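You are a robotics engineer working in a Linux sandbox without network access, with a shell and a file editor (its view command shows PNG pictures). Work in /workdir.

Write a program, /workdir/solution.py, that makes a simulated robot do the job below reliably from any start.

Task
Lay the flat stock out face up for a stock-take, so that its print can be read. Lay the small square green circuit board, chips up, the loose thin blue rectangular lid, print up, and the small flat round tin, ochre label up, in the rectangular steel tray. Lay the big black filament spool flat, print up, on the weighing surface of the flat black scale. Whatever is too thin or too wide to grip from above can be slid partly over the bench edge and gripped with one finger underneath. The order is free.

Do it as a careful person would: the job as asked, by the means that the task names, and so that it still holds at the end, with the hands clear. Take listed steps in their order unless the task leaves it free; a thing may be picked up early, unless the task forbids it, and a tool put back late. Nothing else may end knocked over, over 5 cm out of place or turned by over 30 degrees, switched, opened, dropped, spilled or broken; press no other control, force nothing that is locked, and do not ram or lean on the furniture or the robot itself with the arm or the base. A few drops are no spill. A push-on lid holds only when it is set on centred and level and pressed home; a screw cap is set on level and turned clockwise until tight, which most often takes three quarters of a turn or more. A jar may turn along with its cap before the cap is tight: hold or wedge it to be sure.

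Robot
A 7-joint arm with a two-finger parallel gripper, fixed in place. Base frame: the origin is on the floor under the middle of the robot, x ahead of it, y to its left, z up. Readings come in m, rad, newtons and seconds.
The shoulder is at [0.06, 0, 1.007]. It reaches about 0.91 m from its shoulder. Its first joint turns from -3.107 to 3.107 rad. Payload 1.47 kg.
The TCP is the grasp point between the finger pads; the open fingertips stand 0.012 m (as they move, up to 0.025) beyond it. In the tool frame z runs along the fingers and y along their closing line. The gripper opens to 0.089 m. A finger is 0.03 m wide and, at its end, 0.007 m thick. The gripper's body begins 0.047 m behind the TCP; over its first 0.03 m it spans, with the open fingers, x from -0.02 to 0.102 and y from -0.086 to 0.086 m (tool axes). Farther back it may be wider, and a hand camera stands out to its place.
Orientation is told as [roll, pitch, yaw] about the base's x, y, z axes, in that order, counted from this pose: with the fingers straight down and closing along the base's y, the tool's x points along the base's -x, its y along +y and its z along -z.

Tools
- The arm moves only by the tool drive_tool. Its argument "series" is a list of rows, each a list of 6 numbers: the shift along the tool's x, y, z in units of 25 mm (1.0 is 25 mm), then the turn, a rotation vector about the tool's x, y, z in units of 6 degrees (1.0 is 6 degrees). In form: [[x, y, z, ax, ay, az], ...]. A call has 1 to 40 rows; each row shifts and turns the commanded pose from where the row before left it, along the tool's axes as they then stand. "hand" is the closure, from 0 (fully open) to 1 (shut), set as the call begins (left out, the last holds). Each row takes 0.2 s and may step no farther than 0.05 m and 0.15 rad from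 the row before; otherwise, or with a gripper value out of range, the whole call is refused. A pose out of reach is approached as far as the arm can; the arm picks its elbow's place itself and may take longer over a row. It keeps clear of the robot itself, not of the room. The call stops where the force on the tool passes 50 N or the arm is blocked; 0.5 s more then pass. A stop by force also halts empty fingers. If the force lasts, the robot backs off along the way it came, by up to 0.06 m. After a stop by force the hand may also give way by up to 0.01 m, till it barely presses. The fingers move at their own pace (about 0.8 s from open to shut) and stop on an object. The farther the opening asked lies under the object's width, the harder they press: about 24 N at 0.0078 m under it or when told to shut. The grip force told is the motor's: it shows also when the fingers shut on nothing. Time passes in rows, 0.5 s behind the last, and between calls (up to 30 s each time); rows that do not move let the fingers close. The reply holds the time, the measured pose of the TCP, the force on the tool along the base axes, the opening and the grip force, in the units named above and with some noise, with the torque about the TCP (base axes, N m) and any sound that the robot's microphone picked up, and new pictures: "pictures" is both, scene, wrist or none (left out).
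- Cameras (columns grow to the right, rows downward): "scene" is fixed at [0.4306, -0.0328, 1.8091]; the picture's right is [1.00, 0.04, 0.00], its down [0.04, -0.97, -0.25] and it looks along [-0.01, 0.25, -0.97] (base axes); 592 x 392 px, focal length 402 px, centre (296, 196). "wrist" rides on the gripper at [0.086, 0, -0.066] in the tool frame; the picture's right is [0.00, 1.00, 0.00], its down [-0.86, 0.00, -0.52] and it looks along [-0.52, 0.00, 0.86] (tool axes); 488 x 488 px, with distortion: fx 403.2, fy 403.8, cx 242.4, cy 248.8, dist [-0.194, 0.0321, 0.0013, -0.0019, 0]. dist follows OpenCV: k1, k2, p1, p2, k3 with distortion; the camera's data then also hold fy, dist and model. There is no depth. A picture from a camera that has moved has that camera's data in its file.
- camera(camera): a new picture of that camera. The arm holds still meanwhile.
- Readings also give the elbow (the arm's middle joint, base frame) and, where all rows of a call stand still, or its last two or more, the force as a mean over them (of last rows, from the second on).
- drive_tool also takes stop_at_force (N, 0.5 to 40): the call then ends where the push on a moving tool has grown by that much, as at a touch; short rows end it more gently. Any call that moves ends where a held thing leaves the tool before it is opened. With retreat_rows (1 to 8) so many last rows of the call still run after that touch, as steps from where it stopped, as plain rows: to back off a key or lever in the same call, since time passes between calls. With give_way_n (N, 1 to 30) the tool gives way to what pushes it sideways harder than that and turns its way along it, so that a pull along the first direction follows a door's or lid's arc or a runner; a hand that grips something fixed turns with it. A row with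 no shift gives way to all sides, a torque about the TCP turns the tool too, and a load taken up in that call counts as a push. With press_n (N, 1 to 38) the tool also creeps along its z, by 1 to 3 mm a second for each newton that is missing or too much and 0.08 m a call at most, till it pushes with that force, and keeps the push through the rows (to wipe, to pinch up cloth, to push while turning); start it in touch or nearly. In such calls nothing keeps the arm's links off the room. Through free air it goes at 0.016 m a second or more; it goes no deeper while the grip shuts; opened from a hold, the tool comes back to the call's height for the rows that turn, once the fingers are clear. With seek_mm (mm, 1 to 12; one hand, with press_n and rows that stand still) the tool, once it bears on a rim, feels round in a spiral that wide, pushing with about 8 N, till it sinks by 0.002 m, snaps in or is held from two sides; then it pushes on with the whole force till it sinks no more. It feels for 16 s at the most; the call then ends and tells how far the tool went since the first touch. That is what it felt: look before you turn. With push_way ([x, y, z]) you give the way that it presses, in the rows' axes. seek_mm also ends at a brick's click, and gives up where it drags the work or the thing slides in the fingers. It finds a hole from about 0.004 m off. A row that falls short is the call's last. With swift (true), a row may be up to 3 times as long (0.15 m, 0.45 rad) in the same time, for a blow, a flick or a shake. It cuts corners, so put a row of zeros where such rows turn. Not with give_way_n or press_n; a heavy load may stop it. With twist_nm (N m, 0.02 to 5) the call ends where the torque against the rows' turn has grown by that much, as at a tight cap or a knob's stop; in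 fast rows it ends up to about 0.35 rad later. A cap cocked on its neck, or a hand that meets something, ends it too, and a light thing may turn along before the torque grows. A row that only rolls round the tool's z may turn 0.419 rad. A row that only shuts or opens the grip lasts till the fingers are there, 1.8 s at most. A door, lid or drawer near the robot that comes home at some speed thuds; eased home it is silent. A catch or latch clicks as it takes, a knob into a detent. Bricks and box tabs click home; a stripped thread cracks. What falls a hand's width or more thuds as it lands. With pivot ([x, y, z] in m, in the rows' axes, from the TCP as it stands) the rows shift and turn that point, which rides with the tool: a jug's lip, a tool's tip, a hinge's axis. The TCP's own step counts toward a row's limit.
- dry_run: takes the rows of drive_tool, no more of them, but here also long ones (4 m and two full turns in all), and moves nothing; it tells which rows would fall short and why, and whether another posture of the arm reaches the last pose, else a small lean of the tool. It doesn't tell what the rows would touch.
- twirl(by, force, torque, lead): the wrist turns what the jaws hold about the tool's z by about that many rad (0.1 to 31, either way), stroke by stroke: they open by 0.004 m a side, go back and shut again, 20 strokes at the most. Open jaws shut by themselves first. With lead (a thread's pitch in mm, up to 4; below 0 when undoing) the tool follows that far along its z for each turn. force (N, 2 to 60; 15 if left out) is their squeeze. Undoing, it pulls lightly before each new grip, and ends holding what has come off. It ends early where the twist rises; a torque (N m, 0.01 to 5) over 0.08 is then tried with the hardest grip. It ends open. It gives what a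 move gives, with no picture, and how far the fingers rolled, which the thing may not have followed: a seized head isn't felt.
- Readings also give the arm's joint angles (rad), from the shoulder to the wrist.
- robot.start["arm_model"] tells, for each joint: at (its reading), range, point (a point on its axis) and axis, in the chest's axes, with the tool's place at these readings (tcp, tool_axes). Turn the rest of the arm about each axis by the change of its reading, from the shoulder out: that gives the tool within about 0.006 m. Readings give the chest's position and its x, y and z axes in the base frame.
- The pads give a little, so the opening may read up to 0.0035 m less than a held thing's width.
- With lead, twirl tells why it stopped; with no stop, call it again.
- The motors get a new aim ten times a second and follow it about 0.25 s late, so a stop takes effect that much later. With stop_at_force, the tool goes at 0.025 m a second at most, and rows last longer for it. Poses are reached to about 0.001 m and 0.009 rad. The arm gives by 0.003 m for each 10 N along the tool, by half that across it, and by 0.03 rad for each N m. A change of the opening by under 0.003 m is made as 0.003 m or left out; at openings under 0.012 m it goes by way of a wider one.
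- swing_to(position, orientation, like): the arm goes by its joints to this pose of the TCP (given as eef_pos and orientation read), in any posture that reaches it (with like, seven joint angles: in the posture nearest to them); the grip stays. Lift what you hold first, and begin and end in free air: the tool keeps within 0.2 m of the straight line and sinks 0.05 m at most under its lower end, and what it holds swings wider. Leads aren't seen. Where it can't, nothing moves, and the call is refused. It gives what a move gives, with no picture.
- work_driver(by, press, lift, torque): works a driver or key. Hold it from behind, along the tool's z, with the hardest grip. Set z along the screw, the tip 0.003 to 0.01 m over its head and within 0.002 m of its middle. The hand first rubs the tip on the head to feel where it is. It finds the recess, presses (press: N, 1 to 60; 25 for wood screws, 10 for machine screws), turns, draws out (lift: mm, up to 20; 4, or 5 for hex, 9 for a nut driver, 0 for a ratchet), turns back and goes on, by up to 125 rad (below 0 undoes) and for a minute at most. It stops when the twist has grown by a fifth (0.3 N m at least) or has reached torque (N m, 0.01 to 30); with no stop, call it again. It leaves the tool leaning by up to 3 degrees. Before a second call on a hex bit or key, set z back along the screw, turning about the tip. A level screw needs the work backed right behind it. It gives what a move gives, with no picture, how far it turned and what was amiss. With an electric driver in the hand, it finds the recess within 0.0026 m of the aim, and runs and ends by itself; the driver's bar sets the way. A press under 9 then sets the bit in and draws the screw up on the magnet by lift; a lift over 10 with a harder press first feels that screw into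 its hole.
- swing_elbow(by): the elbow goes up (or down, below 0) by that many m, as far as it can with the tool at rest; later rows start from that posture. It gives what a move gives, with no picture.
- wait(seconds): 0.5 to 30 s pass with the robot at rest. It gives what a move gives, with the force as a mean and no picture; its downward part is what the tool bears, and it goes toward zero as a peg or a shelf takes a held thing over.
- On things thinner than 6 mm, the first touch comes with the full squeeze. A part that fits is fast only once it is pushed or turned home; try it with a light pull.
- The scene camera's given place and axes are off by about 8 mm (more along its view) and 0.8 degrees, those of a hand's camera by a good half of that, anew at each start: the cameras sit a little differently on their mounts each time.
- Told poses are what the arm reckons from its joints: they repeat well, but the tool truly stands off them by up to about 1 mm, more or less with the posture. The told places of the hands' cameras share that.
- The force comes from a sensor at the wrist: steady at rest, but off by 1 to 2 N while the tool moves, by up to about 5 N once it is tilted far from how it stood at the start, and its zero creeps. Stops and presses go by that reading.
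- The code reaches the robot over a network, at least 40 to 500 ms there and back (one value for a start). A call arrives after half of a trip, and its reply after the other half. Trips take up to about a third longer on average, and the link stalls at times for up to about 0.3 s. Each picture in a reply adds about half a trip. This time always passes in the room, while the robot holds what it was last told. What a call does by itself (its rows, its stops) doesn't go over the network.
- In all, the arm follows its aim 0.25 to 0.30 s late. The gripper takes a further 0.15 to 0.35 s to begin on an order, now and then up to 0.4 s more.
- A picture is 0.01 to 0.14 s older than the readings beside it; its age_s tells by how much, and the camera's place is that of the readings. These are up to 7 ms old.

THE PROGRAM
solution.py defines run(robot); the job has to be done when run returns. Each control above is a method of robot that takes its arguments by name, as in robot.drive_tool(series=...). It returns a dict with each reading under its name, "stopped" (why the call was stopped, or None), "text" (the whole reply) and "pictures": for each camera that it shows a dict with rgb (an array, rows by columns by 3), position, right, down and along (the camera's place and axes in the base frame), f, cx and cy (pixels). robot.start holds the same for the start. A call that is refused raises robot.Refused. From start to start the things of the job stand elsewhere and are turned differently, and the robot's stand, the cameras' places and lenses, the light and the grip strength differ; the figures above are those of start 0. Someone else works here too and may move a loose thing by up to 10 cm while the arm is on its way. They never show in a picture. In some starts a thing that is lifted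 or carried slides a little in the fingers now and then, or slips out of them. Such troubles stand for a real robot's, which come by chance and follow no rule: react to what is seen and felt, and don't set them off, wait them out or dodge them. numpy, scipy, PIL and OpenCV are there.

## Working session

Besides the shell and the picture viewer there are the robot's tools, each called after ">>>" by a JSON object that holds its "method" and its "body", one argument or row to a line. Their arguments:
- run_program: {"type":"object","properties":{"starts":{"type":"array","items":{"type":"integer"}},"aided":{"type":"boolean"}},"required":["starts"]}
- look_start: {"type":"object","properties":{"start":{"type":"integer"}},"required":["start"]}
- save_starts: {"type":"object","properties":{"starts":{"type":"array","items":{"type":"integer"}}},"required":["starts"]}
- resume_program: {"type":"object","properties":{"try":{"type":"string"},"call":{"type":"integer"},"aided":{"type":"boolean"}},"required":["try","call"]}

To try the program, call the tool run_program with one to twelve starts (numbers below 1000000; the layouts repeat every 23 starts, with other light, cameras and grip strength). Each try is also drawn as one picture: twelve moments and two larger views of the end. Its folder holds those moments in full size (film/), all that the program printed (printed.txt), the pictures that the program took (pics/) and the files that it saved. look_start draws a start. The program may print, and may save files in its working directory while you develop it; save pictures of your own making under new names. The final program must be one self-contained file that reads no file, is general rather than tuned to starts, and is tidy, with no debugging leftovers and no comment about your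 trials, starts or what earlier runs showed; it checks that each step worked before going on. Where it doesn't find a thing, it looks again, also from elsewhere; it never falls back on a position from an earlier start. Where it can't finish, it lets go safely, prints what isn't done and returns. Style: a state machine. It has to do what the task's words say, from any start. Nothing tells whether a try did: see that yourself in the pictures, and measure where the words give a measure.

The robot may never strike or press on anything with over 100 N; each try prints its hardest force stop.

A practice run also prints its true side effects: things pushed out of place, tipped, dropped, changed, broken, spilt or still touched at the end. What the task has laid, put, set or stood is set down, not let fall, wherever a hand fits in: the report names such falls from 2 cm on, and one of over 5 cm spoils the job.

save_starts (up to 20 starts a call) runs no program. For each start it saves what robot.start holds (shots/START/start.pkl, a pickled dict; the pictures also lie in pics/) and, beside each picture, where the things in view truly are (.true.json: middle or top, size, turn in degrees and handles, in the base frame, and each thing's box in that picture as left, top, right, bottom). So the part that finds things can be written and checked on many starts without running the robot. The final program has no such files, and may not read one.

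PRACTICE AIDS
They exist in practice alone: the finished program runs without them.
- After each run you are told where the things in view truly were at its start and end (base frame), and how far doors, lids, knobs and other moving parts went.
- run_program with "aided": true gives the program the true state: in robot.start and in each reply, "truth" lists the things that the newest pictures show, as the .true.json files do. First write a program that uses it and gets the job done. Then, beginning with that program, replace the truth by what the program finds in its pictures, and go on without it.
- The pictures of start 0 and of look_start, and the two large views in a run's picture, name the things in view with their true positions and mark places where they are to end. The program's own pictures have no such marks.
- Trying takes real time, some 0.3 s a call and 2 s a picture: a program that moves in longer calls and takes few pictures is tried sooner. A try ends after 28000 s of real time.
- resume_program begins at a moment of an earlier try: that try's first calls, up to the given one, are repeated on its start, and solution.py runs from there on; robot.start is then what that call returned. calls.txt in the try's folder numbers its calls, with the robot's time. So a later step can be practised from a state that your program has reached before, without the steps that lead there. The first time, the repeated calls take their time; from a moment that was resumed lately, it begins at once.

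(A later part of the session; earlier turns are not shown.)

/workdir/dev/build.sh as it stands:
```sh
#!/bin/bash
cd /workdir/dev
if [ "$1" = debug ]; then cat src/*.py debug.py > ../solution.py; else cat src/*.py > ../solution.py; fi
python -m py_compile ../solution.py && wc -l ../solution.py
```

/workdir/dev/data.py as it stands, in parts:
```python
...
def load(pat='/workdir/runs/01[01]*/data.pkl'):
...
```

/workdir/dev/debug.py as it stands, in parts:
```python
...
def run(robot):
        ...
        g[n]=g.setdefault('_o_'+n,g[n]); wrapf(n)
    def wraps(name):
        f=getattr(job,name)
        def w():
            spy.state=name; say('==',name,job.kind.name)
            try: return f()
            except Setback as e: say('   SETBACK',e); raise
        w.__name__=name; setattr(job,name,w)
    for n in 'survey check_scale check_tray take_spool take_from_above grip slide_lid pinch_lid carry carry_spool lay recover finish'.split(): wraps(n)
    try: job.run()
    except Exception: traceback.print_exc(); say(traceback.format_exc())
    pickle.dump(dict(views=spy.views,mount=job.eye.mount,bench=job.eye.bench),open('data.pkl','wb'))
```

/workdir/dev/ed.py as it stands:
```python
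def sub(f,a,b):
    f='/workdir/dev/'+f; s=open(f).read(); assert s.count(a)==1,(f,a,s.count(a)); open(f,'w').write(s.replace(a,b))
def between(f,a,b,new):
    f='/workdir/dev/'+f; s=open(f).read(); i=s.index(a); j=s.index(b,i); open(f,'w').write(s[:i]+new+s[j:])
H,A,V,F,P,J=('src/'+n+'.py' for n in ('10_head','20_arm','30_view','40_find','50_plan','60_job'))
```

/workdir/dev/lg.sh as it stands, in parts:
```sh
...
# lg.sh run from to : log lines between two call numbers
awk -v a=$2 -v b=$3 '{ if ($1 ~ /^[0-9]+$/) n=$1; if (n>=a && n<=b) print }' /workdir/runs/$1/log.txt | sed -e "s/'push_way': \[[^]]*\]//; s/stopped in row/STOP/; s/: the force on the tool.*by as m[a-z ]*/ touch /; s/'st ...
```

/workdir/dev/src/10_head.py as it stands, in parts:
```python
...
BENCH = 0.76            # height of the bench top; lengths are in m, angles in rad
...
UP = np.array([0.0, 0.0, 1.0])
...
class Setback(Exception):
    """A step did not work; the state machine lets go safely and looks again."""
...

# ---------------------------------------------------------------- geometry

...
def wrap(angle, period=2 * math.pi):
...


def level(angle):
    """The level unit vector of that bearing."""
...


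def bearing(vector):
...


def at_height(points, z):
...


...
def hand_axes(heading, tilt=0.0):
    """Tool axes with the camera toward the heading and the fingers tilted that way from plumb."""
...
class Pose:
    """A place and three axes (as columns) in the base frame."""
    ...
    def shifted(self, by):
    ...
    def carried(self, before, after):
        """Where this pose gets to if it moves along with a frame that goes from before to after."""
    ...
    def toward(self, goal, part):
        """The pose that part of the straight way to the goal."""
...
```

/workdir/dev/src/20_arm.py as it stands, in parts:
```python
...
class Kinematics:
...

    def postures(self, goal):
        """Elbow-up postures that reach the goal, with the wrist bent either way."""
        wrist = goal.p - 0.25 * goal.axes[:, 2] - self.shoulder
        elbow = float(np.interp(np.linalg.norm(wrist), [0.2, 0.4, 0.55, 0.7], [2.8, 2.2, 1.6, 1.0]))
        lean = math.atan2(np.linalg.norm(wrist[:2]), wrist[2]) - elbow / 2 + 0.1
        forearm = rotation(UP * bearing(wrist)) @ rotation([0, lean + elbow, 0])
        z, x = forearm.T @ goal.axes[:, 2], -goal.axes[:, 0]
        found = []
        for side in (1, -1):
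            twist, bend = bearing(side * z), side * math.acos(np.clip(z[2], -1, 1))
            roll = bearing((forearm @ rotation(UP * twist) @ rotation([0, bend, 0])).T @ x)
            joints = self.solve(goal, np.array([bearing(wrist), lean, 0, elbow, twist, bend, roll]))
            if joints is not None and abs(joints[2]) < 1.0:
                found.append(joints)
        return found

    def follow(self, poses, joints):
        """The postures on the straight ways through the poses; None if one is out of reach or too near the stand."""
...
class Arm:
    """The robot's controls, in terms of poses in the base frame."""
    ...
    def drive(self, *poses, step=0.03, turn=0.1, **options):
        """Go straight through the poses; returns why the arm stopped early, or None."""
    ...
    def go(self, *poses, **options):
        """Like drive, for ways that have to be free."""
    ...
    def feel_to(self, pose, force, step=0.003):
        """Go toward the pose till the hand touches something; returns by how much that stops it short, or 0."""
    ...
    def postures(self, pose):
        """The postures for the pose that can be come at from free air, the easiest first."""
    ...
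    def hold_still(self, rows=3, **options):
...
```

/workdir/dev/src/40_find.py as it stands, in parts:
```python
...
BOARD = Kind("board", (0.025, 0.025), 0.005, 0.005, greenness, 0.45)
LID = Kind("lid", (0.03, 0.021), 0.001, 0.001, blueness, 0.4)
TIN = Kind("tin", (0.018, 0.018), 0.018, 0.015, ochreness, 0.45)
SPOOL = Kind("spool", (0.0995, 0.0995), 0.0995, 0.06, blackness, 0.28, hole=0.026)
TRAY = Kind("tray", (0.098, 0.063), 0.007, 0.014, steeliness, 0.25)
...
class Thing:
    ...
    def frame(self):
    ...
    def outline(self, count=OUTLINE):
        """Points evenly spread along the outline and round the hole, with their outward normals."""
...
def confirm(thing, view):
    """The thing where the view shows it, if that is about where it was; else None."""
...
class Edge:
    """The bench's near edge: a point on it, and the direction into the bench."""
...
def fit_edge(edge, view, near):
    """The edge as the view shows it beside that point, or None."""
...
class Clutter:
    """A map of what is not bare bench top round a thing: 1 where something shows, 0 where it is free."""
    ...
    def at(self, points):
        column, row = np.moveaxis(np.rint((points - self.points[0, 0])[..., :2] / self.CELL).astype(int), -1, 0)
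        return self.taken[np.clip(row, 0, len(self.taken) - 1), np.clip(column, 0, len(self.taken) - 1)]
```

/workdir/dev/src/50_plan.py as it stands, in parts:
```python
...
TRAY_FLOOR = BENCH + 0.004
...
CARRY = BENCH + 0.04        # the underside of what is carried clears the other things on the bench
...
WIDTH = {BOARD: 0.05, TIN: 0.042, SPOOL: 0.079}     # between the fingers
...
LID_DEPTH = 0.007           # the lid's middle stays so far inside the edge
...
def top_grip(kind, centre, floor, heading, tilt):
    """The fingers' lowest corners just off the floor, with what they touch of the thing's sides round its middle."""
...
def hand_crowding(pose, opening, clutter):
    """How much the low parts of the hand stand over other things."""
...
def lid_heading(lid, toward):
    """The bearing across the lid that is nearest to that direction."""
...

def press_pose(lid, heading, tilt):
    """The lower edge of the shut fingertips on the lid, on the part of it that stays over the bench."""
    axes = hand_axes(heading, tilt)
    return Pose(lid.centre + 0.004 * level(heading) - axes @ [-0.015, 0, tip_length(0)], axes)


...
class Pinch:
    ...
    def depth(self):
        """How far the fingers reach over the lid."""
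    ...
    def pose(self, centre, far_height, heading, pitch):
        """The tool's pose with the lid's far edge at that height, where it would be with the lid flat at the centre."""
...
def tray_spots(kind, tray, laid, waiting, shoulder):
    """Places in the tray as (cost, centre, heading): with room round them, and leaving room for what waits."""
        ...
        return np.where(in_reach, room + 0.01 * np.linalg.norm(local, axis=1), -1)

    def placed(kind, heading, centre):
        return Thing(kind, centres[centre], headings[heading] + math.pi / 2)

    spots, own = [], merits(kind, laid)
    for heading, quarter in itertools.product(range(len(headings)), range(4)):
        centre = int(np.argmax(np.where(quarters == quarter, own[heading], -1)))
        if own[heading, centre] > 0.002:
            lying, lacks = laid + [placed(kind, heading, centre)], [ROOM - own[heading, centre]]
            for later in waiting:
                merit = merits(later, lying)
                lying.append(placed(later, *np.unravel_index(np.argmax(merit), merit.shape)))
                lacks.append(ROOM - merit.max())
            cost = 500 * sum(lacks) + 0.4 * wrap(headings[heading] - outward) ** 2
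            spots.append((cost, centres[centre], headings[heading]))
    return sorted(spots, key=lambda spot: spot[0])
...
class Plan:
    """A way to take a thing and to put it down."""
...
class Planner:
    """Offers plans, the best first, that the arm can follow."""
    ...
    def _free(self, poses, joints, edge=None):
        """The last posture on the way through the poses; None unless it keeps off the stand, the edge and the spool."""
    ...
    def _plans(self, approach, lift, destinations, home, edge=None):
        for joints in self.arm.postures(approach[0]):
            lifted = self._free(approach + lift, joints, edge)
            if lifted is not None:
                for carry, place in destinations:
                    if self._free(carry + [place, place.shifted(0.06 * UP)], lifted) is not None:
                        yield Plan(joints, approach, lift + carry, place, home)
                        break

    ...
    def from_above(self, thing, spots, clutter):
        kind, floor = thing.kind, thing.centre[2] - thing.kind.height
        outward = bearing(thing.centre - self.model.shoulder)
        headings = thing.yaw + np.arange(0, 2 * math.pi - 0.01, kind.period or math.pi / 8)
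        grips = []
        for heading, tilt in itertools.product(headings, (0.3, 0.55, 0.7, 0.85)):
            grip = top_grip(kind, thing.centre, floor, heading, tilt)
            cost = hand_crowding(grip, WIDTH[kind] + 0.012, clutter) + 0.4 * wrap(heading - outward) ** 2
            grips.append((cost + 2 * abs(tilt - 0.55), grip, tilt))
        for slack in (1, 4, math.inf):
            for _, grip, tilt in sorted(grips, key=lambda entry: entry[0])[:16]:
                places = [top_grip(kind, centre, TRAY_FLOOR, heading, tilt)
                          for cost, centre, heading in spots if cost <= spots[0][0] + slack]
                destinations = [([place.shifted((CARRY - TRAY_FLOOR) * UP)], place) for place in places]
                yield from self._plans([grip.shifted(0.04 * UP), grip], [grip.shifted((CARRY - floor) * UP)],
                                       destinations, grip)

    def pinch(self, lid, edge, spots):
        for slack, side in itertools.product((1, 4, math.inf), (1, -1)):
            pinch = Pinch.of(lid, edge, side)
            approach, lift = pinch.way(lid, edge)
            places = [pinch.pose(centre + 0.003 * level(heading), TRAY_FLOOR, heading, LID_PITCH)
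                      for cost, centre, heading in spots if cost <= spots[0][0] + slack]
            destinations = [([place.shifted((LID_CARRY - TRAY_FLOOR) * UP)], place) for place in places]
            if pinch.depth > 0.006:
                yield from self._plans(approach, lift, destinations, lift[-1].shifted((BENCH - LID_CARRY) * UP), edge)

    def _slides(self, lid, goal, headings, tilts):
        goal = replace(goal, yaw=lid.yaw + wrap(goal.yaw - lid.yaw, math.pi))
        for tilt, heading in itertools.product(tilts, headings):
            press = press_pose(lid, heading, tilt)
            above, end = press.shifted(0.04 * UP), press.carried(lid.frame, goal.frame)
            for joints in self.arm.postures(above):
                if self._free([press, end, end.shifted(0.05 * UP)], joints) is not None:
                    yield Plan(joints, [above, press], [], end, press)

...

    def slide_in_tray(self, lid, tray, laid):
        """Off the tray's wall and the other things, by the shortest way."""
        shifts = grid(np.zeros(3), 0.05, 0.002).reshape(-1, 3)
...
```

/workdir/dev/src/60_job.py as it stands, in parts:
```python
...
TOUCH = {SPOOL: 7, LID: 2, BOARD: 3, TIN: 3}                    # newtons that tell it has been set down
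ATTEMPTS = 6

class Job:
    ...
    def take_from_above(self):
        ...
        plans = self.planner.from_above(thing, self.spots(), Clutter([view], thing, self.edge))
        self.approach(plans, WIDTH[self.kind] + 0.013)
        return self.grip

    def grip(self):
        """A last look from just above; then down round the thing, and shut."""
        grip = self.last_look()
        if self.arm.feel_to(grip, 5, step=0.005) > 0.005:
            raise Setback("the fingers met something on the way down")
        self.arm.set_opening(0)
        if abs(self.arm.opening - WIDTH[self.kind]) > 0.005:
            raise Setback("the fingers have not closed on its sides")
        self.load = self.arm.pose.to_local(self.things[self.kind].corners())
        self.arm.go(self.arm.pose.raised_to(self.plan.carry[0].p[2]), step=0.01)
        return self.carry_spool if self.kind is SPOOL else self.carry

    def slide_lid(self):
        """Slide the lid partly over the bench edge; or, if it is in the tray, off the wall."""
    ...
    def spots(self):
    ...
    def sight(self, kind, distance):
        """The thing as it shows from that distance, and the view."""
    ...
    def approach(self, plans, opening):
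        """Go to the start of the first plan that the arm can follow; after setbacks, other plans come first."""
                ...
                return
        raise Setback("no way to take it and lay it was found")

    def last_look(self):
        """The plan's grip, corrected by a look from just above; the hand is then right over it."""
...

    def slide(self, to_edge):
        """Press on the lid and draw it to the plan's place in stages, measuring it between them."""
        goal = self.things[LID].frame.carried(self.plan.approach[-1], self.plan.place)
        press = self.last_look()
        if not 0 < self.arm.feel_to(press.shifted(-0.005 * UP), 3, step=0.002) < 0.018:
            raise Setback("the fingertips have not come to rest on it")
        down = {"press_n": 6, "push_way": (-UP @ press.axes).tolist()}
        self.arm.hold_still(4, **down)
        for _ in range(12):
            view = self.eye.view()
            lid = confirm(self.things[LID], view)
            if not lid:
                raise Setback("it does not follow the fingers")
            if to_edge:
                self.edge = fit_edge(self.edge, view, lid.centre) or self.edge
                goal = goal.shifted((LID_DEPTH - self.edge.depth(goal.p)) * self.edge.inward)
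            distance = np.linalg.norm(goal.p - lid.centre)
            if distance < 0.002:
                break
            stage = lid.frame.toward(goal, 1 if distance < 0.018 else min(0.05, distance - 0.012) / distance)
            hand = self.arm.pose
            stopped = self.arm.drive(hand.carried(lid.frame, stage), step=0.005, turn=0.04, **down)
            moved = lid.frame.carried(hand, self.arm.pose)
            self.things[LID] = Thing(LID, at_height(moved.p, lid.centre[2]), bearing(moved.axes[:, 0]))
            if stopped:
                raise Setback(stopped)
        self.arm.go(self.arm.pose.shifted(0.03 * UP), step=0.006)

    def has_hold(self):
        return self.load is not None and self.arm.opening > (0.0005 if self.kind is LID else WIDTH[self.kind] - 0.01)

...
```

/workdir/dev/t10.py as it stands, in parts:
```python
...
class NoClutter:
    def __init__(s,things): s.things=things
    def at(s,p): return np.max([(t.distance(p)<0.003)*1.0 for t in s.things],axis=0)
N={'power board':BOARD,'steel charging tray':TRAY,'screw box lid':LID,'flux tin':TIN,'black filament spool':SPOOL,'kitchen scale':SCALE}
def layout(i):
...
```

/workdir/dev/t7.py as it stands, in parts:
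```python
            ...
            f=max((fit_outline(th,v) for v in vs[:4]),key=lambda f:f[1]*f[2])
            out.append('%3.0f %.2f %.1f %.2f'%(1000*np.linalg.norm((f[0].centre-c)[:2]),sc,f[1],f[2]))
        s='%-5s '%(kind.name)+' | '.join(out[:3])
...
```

```bash
cd /workdir
for r in 2 3; do grep -B4 -A2 "left the tool" runs/024_start$r/log.txt | grep "^[0-9]" | sed -e "s/stopped in row/STOP/; s/: the held thing left.*(\[/ LEFT ([/; s/, /,/g" | cut -c1-140; echo; done
cd dev && python - <<'E'
from sv import *
class R: pass
r=R(); r.start=pickle.load(open('/workdir/shots/5/start.pkl','rb')); r.start.setdefault('stopped',None); arm=Arm(r)
th=Thing(BOARD,np.array([0.927,-0.066,0.765]),math.radians(-66)); out=bearing(th.centre-arm.model.shoulder); print(np.linalg.norm(th.centre-arm.model.shoulder))
for dh in (0,0.2,0.35,0.5,0.7):
  print(dh,[(t,len(arm.postures(top_grip(BOARD,th.centre,BENCH,out+dh,t).shifted(0.04*UP))),len(arm.model.postures(top_grip(BOARD,th.centre,BENCH,out+dh,t)))) for t in (.7,.85,1.0,1.1,1.2)])
print(wrap(th.yaw-out,math.pi/2))
E
```

```text
134 drive 9 {'stop_at_force': 5} t286 p[0.726,0.018,0.7895] w0.0549 F[0.0,-0.1,-0.6]  ([0.728,0.02,0.767],-53.0,0)
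135 drive 5 {'hand': 1.0} t288 p[0.7265,0.0177,0.7901] w0.0417 F[-0.2,-0.1,-0.6]  ([0.727,0.02,0.768],-53.0,0)
136 drive 4 {} t289 p[0.7261,0.0182,0.8294] w0.0417 F[0.0,0.0,-1.0]  ([0.727,0.021,0.807],-53.0,0)
137 drive 40 {} t291 p[0.6848,0.0063,0.8302] w0.0201 F[0.2,-0.3,-0.3] STOP 7 LEFT ([0.705,0.011,0.768],-66.0,0)
138 drive 5 {'hand': 0.638} t294 p[0.6849,0.0065,0.8303] w0.0321 F[0.1,-0.4,-0.3]  ([0.705,0.011,0.768],-66.0,0)

118 drive 1 {} t222 p[0.73,0.0782,0.8306] w0.0549 F[0.6,-0.4,-0.9]  ([0.732,0.08,0.767],-167.0,0)
119 drive 9 {'stop_at_force': 5} t225 p[0.7301,0.0789,0.7893] w0.0549 F[0.4,-0.6,-1.0]  ([0.732,0.08,0.767],-167.0,0)
120 drive 5 {'hand': 1.0} t227 p[0.73,0.0786,0.7896] w0.0413 F[0.1,-0.5,-0.9]  ([0.732,0.08,0.768],-167.0,0)
121 drive 5 {} t228 p[0.7293,0.0782,0.8252] w0.0245 F[0.7,-0.5,-1.4] STOP 5 LEFT ([0.733,0.081,0.768],-167.0,0)
122 drive 5 {'hand': 0.589} t231 p[0.7292,0.0786,0.8251] w0.0367 F[0.6,-0.4,-1.1]  ([0.733,0.081,0.768],-167.0,0)
147 drive 9 {'stop_at_force': 5} t270 p[0.7301,0.0786,0.79] w0.0549 F[0.7,-0.3,-1.1]  ([0.733,0.081,0.768],-167.0,0)
148 drive 5 {'hand': 1.0} t272 p[0.7307,0.0789,0.7899] w0.0413 F[0.6,-0.5,-1.2]  ([0.733,0.081,0.768],-167.0,0)
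149 drive 5 {} t274 p[0.7306,0.079,0.8296] w0.0413 F[0.4,-0.5,-1.5]  ([0.733,0.081,0.807],-167.0,0)
150 drive 13 {} t276 p[0.7135,0.0215,0.8313] w0.0178 F[0.2,-0.7,-0.9] STOP 6 LEFT ([0.724,0.047,0.768],-176.0,0)
151 drive 5 {'hand': 0.664} t278 p[0.7133,0.0214,0.8312] w0.0301 F[0.6,-0.7,-1.2]  ([0.724,0.047,0.768],-176.0,0)

0.9023574956745248
0 [(0.7, 0, 0), (0.85, 1, 1), (1.0, 1, 2), (1.1, 2, 1), (1.2, 2, 1)]
0.2 [(0.7, 0, 0), (0.85, 1, 2), (1.0, 2, 2), (1.1, 2, 2), (1.2, 2, 2)]
0.35 [(0.7, 0, 0), (0.85, 1, 1), (1.0, 1, 1), (1.1, 1, 1), (1.2, 1, 1)]
0.5 [(0.7, 0, 0), (0.85, 0, 0), (1.0, 1, 0), (1.1, 1, 1), (1.2, 1, 1)]
0.7 [(0.7, 0, 0), (0.85, 0, 0), (1.0, 0, 0), (1.1, 0, 0), (1.2, 0, 0)]
0.494759811519319
```

```bash
cd /workdir/dev && python - <<'E'
from ed import *
sub(H,'''# ---------------------------------------------------------------- geometry''','''class NoWay(Setback):
    """The arm cannot follow any plan for a thing."""


# ---------------------------------------------------------------- geometry''')
between(P,'        grips = []\n','    def pinch(self','''        grips = []
        for heading, tilt in itertools.product(headings, (0.3, 0.55, 0.7, 0.85, 1.0)):
            grip = top_grip(kind, thing.centre, floor, heading, tilt)
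            cost = hand_crowding(grip, WIDTH[kind] + 0.012, clutter) + 0.4 * wrap(heading - outward) ** 2
            if self.model.may_reach(grip):
                grips.append((cost + 2 * abs(tilt - 0.55), grip, tilt))
        for slack in (1, 4, math.inf):
            for _, grip, tilt in sorted(grips, key=lambda entry: entry[0])[:20]:
                places = [top_grip(kind, centre, TRAY_FLOOR, heading, tilt)
                          for cost, centre, heading in spots if cost <= spots[0][0] + slack]
                destinations = [([place.shifted((CARRY - TRAY_FLOOR) * UP)], place) for place in places]
                yield from self._plans([grip.shifted(0.04 * UP), grip], [grip.shifted((CARRY - floor) * UP)],
                                       destinations, grip)

''')
sub(P,"                    if self._free(carry + [place, place.shifted(0.06 * UP)], lifted) is not None:","                    if self.model.may_reach(place) and self._free(carry + [place, place.shifted(0.06 * UP)], lifted) is not None:")
between(P,'    def _slides','    def slide_in_tray','''    def _slides(self, thing, goal, headings, tilts):
        goal = replace(goal, yaw=thing.yaw + wrap(goal.yaw - thing.yaw, math.pi))
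        for tilt, heading in itertools.product(tilts, headings):
            press = press_pose(thing, heading, tilt)
            above, end = press.shifted(0.04 * UP), press.carried(thing.frame, goal.frame)
            for joints in self.arm.postures(above):
                if self._free([press, end, end.shifted(0.05 * UP)], joints) is not None:
                    yield Plan(joints, [above, press], [], end, press)

    def slide_to_edge(self, lid, edge, spots, clutter):
        """To a place on the edge, and a slant to it, at which the level hand can come at the lid."""
        goals, heading = [], lid_heading(lid, edge.inward)
        for along, slant in itertools.product(np.arange(-14, 15) * 0.025, (0, 0.35, -0.35, 0.65, -0.65, 0.9, -0.9)):
            centre = lid.centre + along * edge.along + (LID_DEPTH - edge.depth(lid.centre)) * edge.inward
            goal = Thing(LID, centre, bearing(edge.along) + slant)
            turn = abs(wrap(goal.yaw - lid.yaw, math.pi))
            goals.append((clutter.between(lid, goal) + 5 * abs(along) + abs(slant) + 0.5 * turn, goal))
        for _, goal in sorted(goals, key=lambda entry: entry[0]):
            nearby = (replace(goal, centre=goal.centre + aside * edge.along) for aside in (-0.01, 0.01))
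            if all(next(self.pinch(place, edge, spots), None) for place in nearby):
                yield from self._slides(lid, goal, [heading], [0.2, 0.08])

    def slide_nearer(self, thing, clutter):
        """Toward the robot, over free bench."""
        outward = bearing(thing.centre - self.model.shoulder)
        goals = [(replace(thing, centre=thing.centre - 0.06 * level(outward + aside)), abs(aside))
                 for aside in np.linspace(-0.9, 0.9, 7)]
        for goal, _ in sorted(goals, key=lambda entry: clutter.between(thing, entry[0]) + entry[1]):
            yield from self._slides(thing, goal, [outward], [0.8, 1.0, 1.15])

''')
sub(P,'''def press_pose(lid, heading, tilt):
    """The lower edge of the shut fingertips on the lid, on the part of it that stays over the bench."""
    axes = hand_axes(heading, tilt)
    return Pose(lid.centre +''','''def press_pose(thing, heading, tilt):
    """The lower edge of the shut fingertips just beyond the thing's middle, where the lid stays over the bench."""
    axes = hand_axes(heading, tilt)
    return Pose(thing.centre +''')
sub(F,'''np.clip(column, 0, len(self.taken) - 1)]
''','''np.clip(column, 0, len(self.taken) - 1)]

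    def between(self, thing, goal):
        """How much stands in the way of sliding the thing to the goal."""
        rim, outward = goal.outline(24)
        swept = rim + 0.008 * outward + np.linspace(0, 1, 20)[:, None, None] * (thing.centre - goal.centre)
        return float(self.at(swept).sum(1).max())
''')
sub(A,'''    def postures(self, goal):
        """Elbow-up''','''    def may_reach(self, goal):
        """A quick and generous test by the distance of the wrist."""
        return np.linalg.norm(goal.p - 0.25 * goal.axes[:, 2] - self.shoulder) < 0.73

    def postures(self, goal):
        """Elbow-up''')
sub(J,'''        self.approach(plans, WIDTH[self.kind] + 0.013)
        return self.grip
''','''        try:
            self.approach(plans, WIDTH[self.kind] + 0.013)
        except NoWay:
            if np.linalg.norm(thing.centre - self.arm.model.shoulder) < 0.8:
                raise
            return self.slide_nearer
        return self.grip

    def slide_nearer(self):
        """Draw in what lies too far out for a grip."""
        thing, view = self.sight(self.kind, 0.3)
        self.approach(self.planner.slide_nearer(thing, Clutter([view], thing, self.edge)), 0)
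        self.slide(to_edge=False)
        self.attempts[self.kind] += 1
        return self.choose
''')
sub(J,'raise Setback("no way to take','raise NoWay("no way to take')
sub(J,"ATTEMPTS = 6","ATTEMPTS = 9")
between(J,'    def slide(self, to_edge','    def has_hold','''    def slide(self, to_edge):
        """Press on the thing and draw it to the plan's place in stages, measuring it between them."""
        goal = self.things[self.kind].frame.carried(self.plan.approach[-1], self.plan.place)
        press = self.last_look()
        if not 0 < self.arm.feel_to(press.shifted(-0.005 * UP), 3, step=0.002) < 0.018:
            raise Setback("the fingertips have not come to rest on it")
        down = {"press_n": 6, "push_way": (-UP @ press.axes).tolist()}
        self.arm.hold_still(4, **down)
        for _ in range(14):
            view = self.eye.view()
            thing = confirm(self.things[self.kind], view)
            if not thing:
                raise Setback("it does not follow the fingers")
            if to_edge:
                self.edge = fit_edge(self.edge, view, thing.centre) or self.edge
                goal = goal.shifted((LID_DEPTH - self.edge.depth(goal.p)) * self.edge.inward)
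            distance = np.linalg.norm(goal.p - thing.centre)
            if distance < 0.002:
                break
            stage = thing.frame.toward(goal, 1 if distance < 0.018 else min(0.05, distance - 0.012) / distance)
            hand = self.arm.pose
            stopped = self.arm.drive(hand.carried(thing.frame, stage), step=0.005, turn=0.04, **down)
            moved = thing.frame.carried(hand, self.arm.pose)
            self.things[self.kind] = Thing(self.kind, at_height(moved.p, thing.centre[2]), bearing(moved.axes[:, 0]))
            if stopped:
                raise Setback(stopped)
        self.arm.go(self.arm.pose.shifted(0.03 * UP), step=0.006)

''')
sub('debug.py',"slide_lid pinch_lid","slide_lid slide_nearer pinch_lid")
sub('t10.py',"    def at(s,p)","    between=Clutter.between\n    def at(s,p)")
E
cat > t13.py <<'E'
from t10 import *
r,th,T=layout(0); r.start.setdefault('stopped',None); arm=Arm(r); sh=arm.model.shoulder
if 0:
  for i in range(23):
    r,th,T=layout(i); print(i,[round(float(np.linalg.norm((th[k].centre-sh)[:2])),2) for k in (BOARD,TIN,TRAY)],end='; ')
best=0
for t in (.3,.55,.7,.85,1.0,1.15):
  for dh in (0,.4,.78):
    ok=[(R,np.linalg.norm(g.p-0.25*g.axes[:,2]-sh)) for R in np.arange(.66,1,.01) for g in [top_grip(BOARD,at_height(sh,0)+R*level(0),BENCH,dh,t)] if any(arm.model.follow([g],j) for j in arm.postures(g.shifted(0.04*UP)))]
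    print(t,dh,np.round(ok[-1],3),end=' | ')
  print()
print([[round(float(np.linalg.norm((layout(i)[1][k].centre-sh)[:2])),2) for i in range(23)] for k in (BOARD,TIN,TRAY)])
E
python t13.py
```

```text
0.3 0 [0.79  0.715] | 0.3 0.4 [0.78  0.712] | 0.3 0.78 [0.77  0.719] | 
0.55 0 [0.84  0.707] | 0.55 0.4 [0.83  0.709] | 0.55 0.78 [0.8   0.712] | 
0.7 0 [0.86  0.695] | 0.7 0.4 [0.85  0.701] | 0.7 0.78 [0.82  0.712] | 
0.85 0 [0.87  0.678] | 0.85 0.4 [0.86  0.687] | 0.85 0.78 [0.83  0.707] | 
1.0 0 [0.88  0.667] | 1.0 0.4 [0.87 0.68] | 1.0 0.78 [0.83  0.697] | 
1.15 0 [0.88  0.654] | 1.15 0.4 [0.87  0.669] | 1.15 0.78 [0.84  0.702] | 
[[0.8, 0.78, 0.7, 0.56, 0.76, 0.82, 0.71, 0.54, 0.67, 0.69, 0.61, 0.56, 0.74, 0.76, 0.77, 0.71, 0.7, 0.67, 0.59, 0.78, 0.6, 0.81, 0.61], [0.68, 0.55, 0.67, 0.68, 0.51, 0.53, 0.58, 0.59, 0.58, 0.47, 0.74, 0.52, 0.53, 0.67, 0.57, 0.57, 0.51, 0.54, 0.38, 0.54, 0.49, 0.59, 0.57], [0.6, 0.6, 0.36, 0.63, 0.72, 0.75, 0.77, 0.71, 0.72, 0.78, 0.78, 0.7, 0.71, 0.81, 0.7, 0.57, 0.55, 0.52, 0.77, 0.73, 0.67, 0.67, 0.77]]
```

```bash
cd /workdir/dev && cat > t14.py <<'E'
from t10 import *
r,th,T=layout(13); r.start.setdefault('stopped',None); arm=Arm(r); P=Planner(arm); sh=arm.model.shoulder
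inward=level(math.pi/4); edge=Edge(at_height(th[LID].centre-0.08*inward,BENCH),inward)
lid=replace(th[LID],centre=th[LID].centre-0.073*inward); cl=NoClutter([th[SPOOL]])
R=float(sys.argv[1])
for yaw in (0,0.5,1.0,1.57,2.1,2.6):
    t0=time.time(); tray=Thing(TRAY,at_height(sh+R*level(-0.1),BENCH+.014),yaw-0.1); s='%.2f %.1f'%(R,yaw)
    spots=tray_spots(LID,tray,[],[BOARD,TIN],sh); p=next(P.pinch(lid,edge,spots),None)
    if not p: print(s,'NO LID',len(spots)); continue
    h=bearing(p.place.axes[:,2]); sp=min(spots,key=lambda q:abs(wrap(q[2]-h))+np.linalg.norm((q[1]-p.place.p)[:2]))
    laid=[Thing(LID,sp[1],h+math.pi/2)]; s+=' c%.1f R%.2f'%(sp[0],np.linalg.norm((sp[1]-sh)[:2]))
    for k,w in ((BOARD,[TIN]),(TIN,[])):
        spots=tray_spots(k,tray,laid,w,sh); p=next(P.from_above(th[k],spots,cl),None)
        if not p: s+=' NO %s %d'%(k.name,len(spots)); break
        h=bearing(p.place.axes[:,0]); sp=min(spots,key=lambda q:abs(wrap(q[2]-h))+np.linalg.norm((q[1]-p.place.p)[:2]))
        laid.append(Thing(k,sp[1],h)); s+=' | %s tilt %.2f c%.1f R%.2f'%(k.name,math.acos(-p.place.axes[2,2]),sp[0],np.linalg.norm((sp[1]-sh)[:2]))
    print(s,'%.0fs'%(time.time()-t0),flush=True)
E
python t14.py 0.84 > o1.txt & python t14.py 0.875 > o2.txt; wait; cat o1.txt o2.txt
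```

```text
0.84 0.0 c4.3 R0.87 | board tilt 0.55 c4.4 R0.79 NO tin 0 2s
0.84 0.5 c2.5 R0.80 | board tilt 0.85 c2.7 R0.88 | tin tilt 0.55 c3.0 R0.83 1s
0.84 1.0 c-0.2 R0.84 | board tilt 0.70 c-0.0 R0.86 | tin tilt 0.55 c0.4 R0.79 1s
0.84 1.6 c-0.4 R0.86 | board tilt 0.55 c0.5 R0.82 | tin tilt 0.55 c0.7 R0.81 1s
0.84 2.1 c-0.2 R0.84 | board tilt 0.70 c-0.0 R0.85 | tin tilt 0.55 c0.3 R0.79 1s
0.84 2.6 c2.2 R0.81 | board tilt 0.85 c2.2 R0.88 | tin tilt 0.55 c2.7 R0.78 1s
0.88 0.0 c11.5 R0.83 | board tilt 0.85 c11.8 R0.88 NO tin 0 1s
0.88 0.5 c10.2 R0.82 | board tilt 0.85 c10.4 R0.88 NO tin 0 1s
0.88 1.0 c12.9 R0.85 NO board 0 1s
0.88 1.6 c7.8 R0.87 | board tilt 0.85 c6.6 R0.88 NO tin 0 1s
0.88 2.1 c12.6 R0.85 NO board 0 1s
0.88 2.6 c8.8 R0.87 | board tilt 0.55 c7.6 R0.82 NO tin 0 2s
```

```bash
cd /workdir/dev && python - <<'E'
from ed import *
sub(P,"if own[heading, centre] > 0.002:","if quarters[centre] == quarter and own[heading, centre] > -0.001:")
E
python t14.py 0.84 | head -2; cd .. && dev/build.sh debug
```

```text
0.84 0.0 c4.3 R0.87 | board tilt 0.55 c4.4 R0.79 | tin tilt 0.55 c4.7 R0.83 1s
0.84 0.5 c2.5 R0.80 | board tilt 0.85 c2.7 R0.88 | tin tilt 0.55 c3.0 R0.83 1s
1476 ../solution.pyTraceback (most recent call last):
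  File "/workdir/dev/t14.py", line 17, in <module>
    print(s,'%.0fs'%(time.time()-t0),flush=True)
    ~~~~~^^^^^^^^^^^^^^^^^^^^^^^^^^^^^^^^^^^^^^^
BrokenPipeError: [Errno 32] Broken pipe
Exception ignored on flushing sys.stdout:
BrokenPipeError: [Errno 32] Broken pipe
```

>>> {"method": "run_program", "body": {
  "starts": [5,9,10,11,12,14],
  "aided": true
}}

```text
start 5: the program ran to its end; ended at 302 s after 146 calls; force stops 0; side effects: none; picture: runs/025_start5/film.png
truly, at the start (base frame, m): power board middle [0.882, -0.016, 0.765], turned -65.0 degrees; steel charging tray middle [0.798, -0.133, 0.767], turned -57.0 degrees; screw box lid middle [0.516, 0.106, 0.761], turned -45.0 degrees; flux tin middle [0.589, 0.001, 0.767], turned -119.0 degrees; black filament spool middle [0.448, 0.262, 0.79], turned -137.0 degrees; kitchen scale pan top [0.235, 0.497, 0.778], turned -45.0 degrees; sponge middle [0.474, 0.516, 0.776]; paint brush middle [0.605, 0.378, 0.768], turned -45.0 degrees; kitchen scale tare button middle [0.201, 0.385, 0.779], slid to -0.0 (shut 0.0, open 0.002); flux remover button middle [0.29, 0.651, 0.893], slid to -0.0 (shut 0.0, open 0.003); kitchen scale middle [0.223, 0.484, 0.769], turned -45.0 degrees; wire offcut middle [0.53, 0.551, 0.761], turned -25.0 degrees; wire offcut middle [0.556, 0.541, 0.761], turned 85.0 degrees; flux remover can middle [0.29, 0.651, 0.822], turned -45.0 degrees; white propeller middle [0.704, 0.209, 0.769], turned -45.0 degrees
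truly, at the end (base frame, m): power board middle [0.772, -0.084, 0.769], turned -132.0 degrees; steel charging tray middle [0.798, -0.133, 0.767], turned -57.0 degrees; screw box lid middle [0.834, -0.172, 0.765], turned -117.0 degrees; flux tin middle [0.795, -0.143, 0.771], turned -116.0 degrees; black filament spool middle [0.235, 0.502, 0.808], turned -136.0 degrees; kitchen scale pan top [0.235, 0.497, 0.778], turned -45.0 degrees; flux remover button middle [0.29, 0.651, 0.893], slid to -0.0 (shut 0.0, open 0.003); kitchen scale tare button middle [0.201, 0.385, 0.779], slid to -0.0 (shut 0.0, open 0.002); kitchen scale middle [0.223, 0.484, 0.769], turned -45.0 degrees; flux remover can middle [0.29, 0.651, 0.822], turned -45.0 degrees; sponge middle [0.474, 0.516, 0.776]
truly, parts that move: kitchen scale tare button slides from 0 (shut) to 2 (open) mm: -0 at the start, -0 to -0 on the way, -0 at the end; flux remover button slides from 0 (shut) to 3 (open) mm: -0 at the start, -0 to -0 on the way, -0 at the end; thrust stand arm key slides from 0 (shut) to 2 (open) mm: -0 at the start, -0 to -0 on the way, -0 at the end; thrust stand throttle dial turns from 0 (shut) to 180 (open) degrees: 0 at the start, 0 to 0 on the way, 0 at the end; checker load key slides from 0 (shut) to 2 (open) mm: -0 at the start, -0 to -0 on the way, -0 at the end; tape drawer slides from 0 (shut) to 320 (open) mm: 0 at the start, 0 to 0 on the way, 0 at the end; spares drawer slides from 0 (shut) to 320 (open) mm: 0 at the start, 0 to 0 on the way, 0 at the end; radio throttle stick turns from -25 (shut) to 25 (open) degrees: -25 at the start, -25 to -25 on the way, -25 at the end
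spool, grip: it has moved
done: the spool face up in its place, the scale
done: the lid face up in its place, the tray
done: the board face up in its place, the tray
done: the tin face up in its place, the tray

start 9: the program ran to its end; ended at 255 s after 134 calls; force stops 0; side effects: none; picture: runs/025_start9/film.png
truly, at the start (base frame, m): power board middle [0.748, -0.027, 0.765], turned 165.0 degrees; steel charging tray middle [0.797, -0.249, 0.767], turned -138.0 degrees; screw box lid middle [0.516, 0.036, 0.761], turned -45.0 degrees; flux tin middle [0.53, -0.046, 0.767], turned -159.0 degrees; black filament spool middle [0.403, 0.242, 0.79], turned 118.0 degrees; kitchen scale pan top [0.235, 0.426, 0.778], turned -45.0 degrees
truly, at the end (base frame, m): power board middle [0.778, -0.287, 0.769], turned 162.0 degrees; steel charging tray middle [0.797, -0.249, 0.767], turned -138.0 degrees; screw box lid middle [0.854, -0.241, 0.765], turned -138.0 degrees; flux tin middle [0.813, -0.21, 0.771], turned -171.0 degrees; black filament spool middle [0.236, 0.428, 0.808], turned 117.0 degrees; kitchen scale pan top [0.235, 0.426, 0.778], turned -45.0 degrees; kitchen scale tare button middle [0.201, 0.314, 0.779], slid to -0.0 (shut 0.0, open 0.002); flux remover button middle [0.29, 0.58, 0.893], slid to -0.0 (shut 0.0, open 0.003); kitchen scale middle [0.223, 0.414, 0.769], turned -45.0 degrees; flux remover can middle [0.29, 0.58, 0.822], turned -45.0 degrees; sponge middle [0.474, 0.446, 0.776]
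truly, parts that move: flux remover button slides from 0 (shut) to 3 (open) mm: -0 at the start, -0 to -0 on the way, -0 at the end; thrust stand throttle dial turns from 0 (shut) to 180 (open) degrees: 0 at the start, 0 to 0 on the way, 0 at the end; thrust stand arm key slides from 0 (shut) to 2 (open) mm: -0 at the start, -0 to -0 on the way, -0 at the end; kitchen scale tare button slides from 0 (shut) to 2 (open) mm: -0 at the start, -0 to -0 on the way, -0 at the end; radio throttle stick turns from -25 (shut) to 25 (open) degrees: -25 at the start, -25 to -25 on the way, -25 at the end; tool drawer slides from 0 (shut) to 320 (open) mm: 0 at the start, 0 to 0 on the way, 0 at the end; tape drawer slides from 0 (shut) to 320 (open) mm: 0 at the start, 0 to 0 on the way, 0 at the end; checker load key slides from 0 (shut) to 2 (open) mm: -0 at the start, -0 to -0 on the way, -0 at the end
done: the spool face up in its place, the scale
done: the lid face up in its place, the tray
done: the board face up in its place, the tray
done: the tin face up in its place, the tray

start 10: the program ran to its end; ended at 369 s after 180 calls; force stops 0; side effects: none; picture: runs/025_start10/film.png
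truly, at the start (base frame, m): power board middle [0.655, 0.151, 0.765], turned -103.0 degrees; steel charging tray middle [0.827, -0.161, 0.767], turned 127.0 degrees; screw box lid middle [0.516, 0.106, 0.761], turned -45.0 degrees; flux tin middle [0.686, 0.398, 0.767], turned -29.0 degrees; black filament spool middle [0.387, 0.273, 0.79], turned 159.0 degrees; kitchen scale pan top [0.235, 0.497, 0.778], turned -45.0 degrees; sponge middle [0.474, 0.516, 0.776]; paint brush middle [0.604, 0.379, 0.768], turned -45.0 degrees; kitchen scale middle [0.223, 0.484, 0.769], turned -45.0 degrees; flux remover button middle [0.29, 0.651, 0.893], slid to -0.0 (shut 0.0, open 0.003); wire offcut middle [0.53, 0.551, 0.761], turned -25.0 degrees; wire offcut middle [0.556, 0.541, 0.761], turned 85.0 degrees; flux remover can middle [0.29, 0.651, 0.822], turned -45.0 degrees; white propeller middle [0.703, 0.209, 0.769], turned -45.0 degrees; iron rest middle [0.493, 0.681, 0.782], turned -45.0 degrees; soldering iron middle [0.49, 0.685, 0.796], turned -45.0 degrees
truly, at the end (base frame, m): power board middle [0.824, -0.163, 0.769], turned -113.0 degrees; steel charging tray middle [0.827, -0.161, 0.767], turned 127.0 degrees; screw box lid middle [0.872, -0.2, 0.765], turned -129.0 degrees; flux tin middle [0.784, -0.117, 0.771], turned -127.0 degrees; black filament spool middle [0.239, 0.502, 0.808], turned 157.0 degrees; kitchen scale pan top [0.235, 0.497, 0.778], turned -45.0 degrees; flux remover button middle [0.29, 0.651, 0.893], slid to -0.0 (shut 0.0, open 0.003); kitchen scale tare button middle [0.201, 0.385, 0.779], slid to -0.0 (shut 0.0, open 0.002); kitchen scale middle [0.223, 0.484, 0.769], turned -45.0 degrees; flux remover can middle [0.29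, 0.651, 0.822], turned -45.0 degrees; sponge middle [0.474, 0.516, 0.776]
truly, parts that move: flux remover button slides from 0 (shut) to 3 (open) mm: -0 at the start, -0 to -0 on the way, -0 at the end; thrust stand arm key slides from 0 (shut) to 2 (open) mm: -0 at the start, -0 to -0 on the way, -0 at the end; checker load key slides from 0 (shut) to 2 (open) mm: -0 at the start, -0 to -0 on the way, -0 at the end; thrust stand throttle dial turns from 0 (shut) to 180 (open) degrees: 0 at the start, 0 to 0 on the way, 0 at the end; kitchen scale tare button slides from 0 (shut) to 2 (open) mm: -0 at the start, -0 to -0 on the way, -0 at the end; radio throttle stick turns from -25 (shut) to 25 (open) degrees: -25 at the start, -25 to -25 on the way, -25 at the end; radio power key slides from 0 (shut) to 2 (open) mm: -0 at the start, -0 to -0 on the way, -0 at the end; radio roll stick turns from -25 (shut) to 25 (open) degrees: -0 at the start, -0 to -0 on the way, -0 at the end
board, grip: it has moved
board, carry: stopped in row 16: the held thing left the tool; the commanded pose is now the measured one
done: the spool face up in its place, the scale
done: the lid face up in its place, the tray
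done: the board face up in its place, the tray
done: the tin face up in its place, the tray

start 11: the program ran to its end; ended at 319 s after 133 calls; force stops 0; side effects: none; picture: runs/025_start11/film.png
truly, at the start (base frame, m): power board middle [0.554, 0.268, 0.765], turned -55.0 degrees; steel charging tray middle [0.751, -0.124, 0.767], turned 35.0 degrees; screw box lid middle [0.481, 0.142, 0.761], turned -45.0 degrees; flux tin middle [0.559, 0.145, 0.767], turned 52.0 degrees; black filament spool middle [0.353, 0.358, 0.79], turned -68.0 degrees; kitchen scale pan top [0.2, 0.533, 0.778], turned -45.0 degrees; white propeller middle [0.668, 0.244, 0.769], turned -45.0 degrees; paint brush middle [0.569, 0.414, 0.768], turned -45.0 degrees
truly, at the end (base frame, m): power board middle [0.708, -0.148, 0.769], turned -85.0 degrees; steel charging tray middle [0.751, -0.124, 0.767], turned 35.0 degrees; screw box lid middle [0.809, -0.099, 0.765], turned -70.0 degrees; flux tin middle [0.761, -0.118, 0.771], turned 94.0 degrees; black filament spool middle [0.203, 0.536, 0.808], turned -69.0 degrees; kitchen scale pan top [0.2, 0.533, 0.778], turned -45.0 degrees; flux remover button middle [0.254, 0.686, 0.893], slid to -0.0 (shut 0.0, open 0.003); kitchen scale tare button middle [0.165, 0.42, 0.779], slid to -0.0 (shut 0.0, open 0.002); kitchen scale middle [0.187, 0.52, 0.769], turned -45.0 degrees; flux remover can middle [0.254, 0.686, 0.822], turned -45.0 degrees; sponge middle [0.438, 0.552, 0.776]
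truly, parts that move: flux remover button slides from 0 (shut) to 3 (open) mm: -0 at the start, -0 to -0 on the way, -0 at the end; kitchen scale tare button slides from 0 (shut) to 2 (open) mm: -0 at the start, -0 to -0 on the way, -0 at the end; checker load key slides from 0 (shut) to 2 (open) mm: -0 at the start, -0 to -0 on the way, -0 at the end; thrust stand arm key slides from 0 (shut) to 2 (open) mm: -0 at the start, -0 to -0 on the way, -0 at the end; thrust stand throttle dial turns from 0 (shut) to 180 (open) degrees: 0 at the start, 0 to 0 on the way, 0 at the end; radio throttle stick turns from -25 (shut) to 25 (open) degrees: -25 at the start, -25 to -25 on the way, -25 at the end; radio power key slides from 0 (shut) to 2 (open) mm: -0 at the start, -0 to -0 on the way, -0 at the end; radio roll stick turns from -25 (shut) to 25 (open) degrees: -0 at the start, -0 to -0 on the way, -0 at the end
done: the spool face up in its place, the scale
done: the lid face up in its place, the tray
done: the board face up in its place, the tray
done: the tin face up in its place, the tray

start 12: the program ran to its end; ended at 288 s after 149 calls; force stops 0; side effects: none; picture: runs/025_start12/film.png
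truly, at the start (base frame, m): power board middle [0.752, 0.261, 0.765], turned 175.0 degrees; steel charging tray middle [0.769, -0.061, 0.767], turned 174.0 degrees; screw box lid middle [0.516, 0.106, 0.761], turned -45.0 degrees; flux tin middle [0.553, 0.197, 0.767], turned -165.0 degrees; black filament spool middle [0.412, 0.302, 0.79], turned 26.0 degrees; kitchen scale pan top [0.235, 0.497, 0.778], turned -45.0 degrees; white propeller middle [0.703, 0.209, 0.769], turned -45.0 degrees
truly, at the end (base frame, m): power board middle [0.78, -0.052, 0.769], turned 174.0 degrees; steel charging tray middle [0.769, -0.061, 0.767], turned 174.0 degrees; screw box lid middle [0.838, -0.053, 0.765], turned -96.0 degrees; flux tin middle [0.71, -0.045, 0.771], turned 145.0 degrees; black filament spool middle [0.237, 0.501, 0.808], turned 24.0 degrees; kitchen scale pan top [0.235, 0.497, 0.778], turned -45.0 degrees; flux remover button middle [0.29, 0.651, 0.893], slid to -0.0 (shut 0.0, open 0.003); kitchen scale tare button middle [0.201, 0.385, 0.779], slid to -0.0 (shut 0.0, open 0.002); kitchen scale middle [0.223, 0.484, 0.769], turned -45.0 degrees; flux remover can middle [0.29, 0.651, 0.822], turned -45.0 degrees; sponge middle [0.474, 0.516, 0.776]
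truly, parts that move: flux remover button slides from 0 (shut) to 3 (open) mm: -0 at the start, -0 to -0 on the way, -0 at the end; thrust stand arm key slides from 0 (shut) to 2 (open) mm: -0 at the start, -0 to -0 on the way, -0 at the end; thrust stand throttle dial turns from 0 (shut) to 180 (open) degrees: 0 at the start, 0 to 0 on the way, 0 at the end; checker load key slides from 0 (shut) to 2 (open) mm: -0 at the start, -0 to -0 on the way, -0 at the end; kitchen scale tare button slides from 0 (shut) to 2 (open) mm: -0 at the start, -0 to -0 on the way, -0 at the end; radio throttle stick turns from -25 (shut) to 25 (open) degrees: -25 at the start, -25 to -25 on the way, -25 at the end; tool drawer slides from 0 (shut) to 320 (open) mm: 0 at the start, 0 to 0 on the way, 0 at the end; tape drawer slides from 0 (shut) to 320 (open) mm: 0 at the start, 0 to 0 on the way, 0 at the end
spool, grip: it has moved
done: the spool face up in its place, the scale
done: the lid face up in its place, the tray
done: the board face up in its place, the tray
done: the tin face up in its place, the tray

start 14: the program ran to its end; ended at 285 s after 133 calls; force stops 0; side effects: none; picture: runs/025_start14/film.png
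truly, at the start (base frame, m): power board middle [0.782, 0.276, 0.765], turned -5.0 degrees; steel charging tray middle [0.756, -0.081, 0.767], turned 106.0 degrees; screw box lid middle [0.516, 0.106, 0.761], turned -45.0 degrees; flux tin middle [0.612, 0.152, 0.767], turned -14.0 degrees; black filament spool middle [0.41, 0.334, 0.79], turned 54.0 degrees; kitchen scale pan top [0.235, 0.497, 0.778], turned -45.0 degrees
truly, at the end (base frame, m): power board middle [0.782, -0.115, 0.769], turned -103.0 degrees; steel charging tray middle [0.756, -0.081, 0.767], turned 106.0 degrees; screw box lid middle [0.773, -0.026, 0.765], turned -74.0 degrees; flux tin middle [0.721, -0.047, 0.771], turned -20.0 degrees; black filament spool middle [0.238, 0.5, 0.808], turned 53.0 degrees; kitchen scale pan top [0.235, 0.497, 0.778], turned -45.0 degrees; kitchen scale tare button middle [0.201, 0.385, 0.779], slid to -0.0 (shut 0.0, open 0.002); flux remover button middle [0.29, 0.651, 0.893], slid to -0.0 (shut 0.0, open 0.003); kitchen scale middle [0.223, 0.484, 0.769], turned -45.0 degrees; flux remover can middle [0.29, 0.651, 0.822], turned -45.0 degrees; sponge middle [0.474, 0.516, 0.776]
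truly, parts that move: flux remover button slides from 0 (shut) to 3 (open) mm: -0 at the start, -0 to -0 on the way, -0 at the end; thrust stand throttle dial turns from 0 (shut) to 180 (open) degrees: 0 at the start, 0 to 0 on the way, 0 at the end; thrust stand arm key slides from 0 (shut) to 2 (open) mm: -0 at the start, -0 to -0 on the way, -0 at the end; kitchen scale tare button slides from 0 (shut) to 2 (open) mm: -0 at the start, -0 to -0 on the way, -0 at the end; radio throttle stick turns from -25 (shut) to 25 (open) degrees: -25 at the start, -25 to -25 on the way, -25 at the end; radio power key slides from 0 (shut) to 2 (open) mm: -0 at the start, -0 to -0 on the way, -0 at the end; radio roll stick turns from -25 (shut) to 25 (open) degrees: -0 at the start, -0 to -0 on the way, -0 at the end; checker load key slides from 0 (shut) to 2 (open) mm: -0 at the start, -0 to -0 on the way, -0 at the end
done: the spool face up in its place, the scale
done: the lid face up in its place, the tray
done: the board face up in its place, the tray
done: the tin face up in its place, the tray
```

```bash
cd /workdir
cp -r dev/src dev/src_025; cp solution.py dev/solution_025_debug.py
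```

```text
(no output)
```

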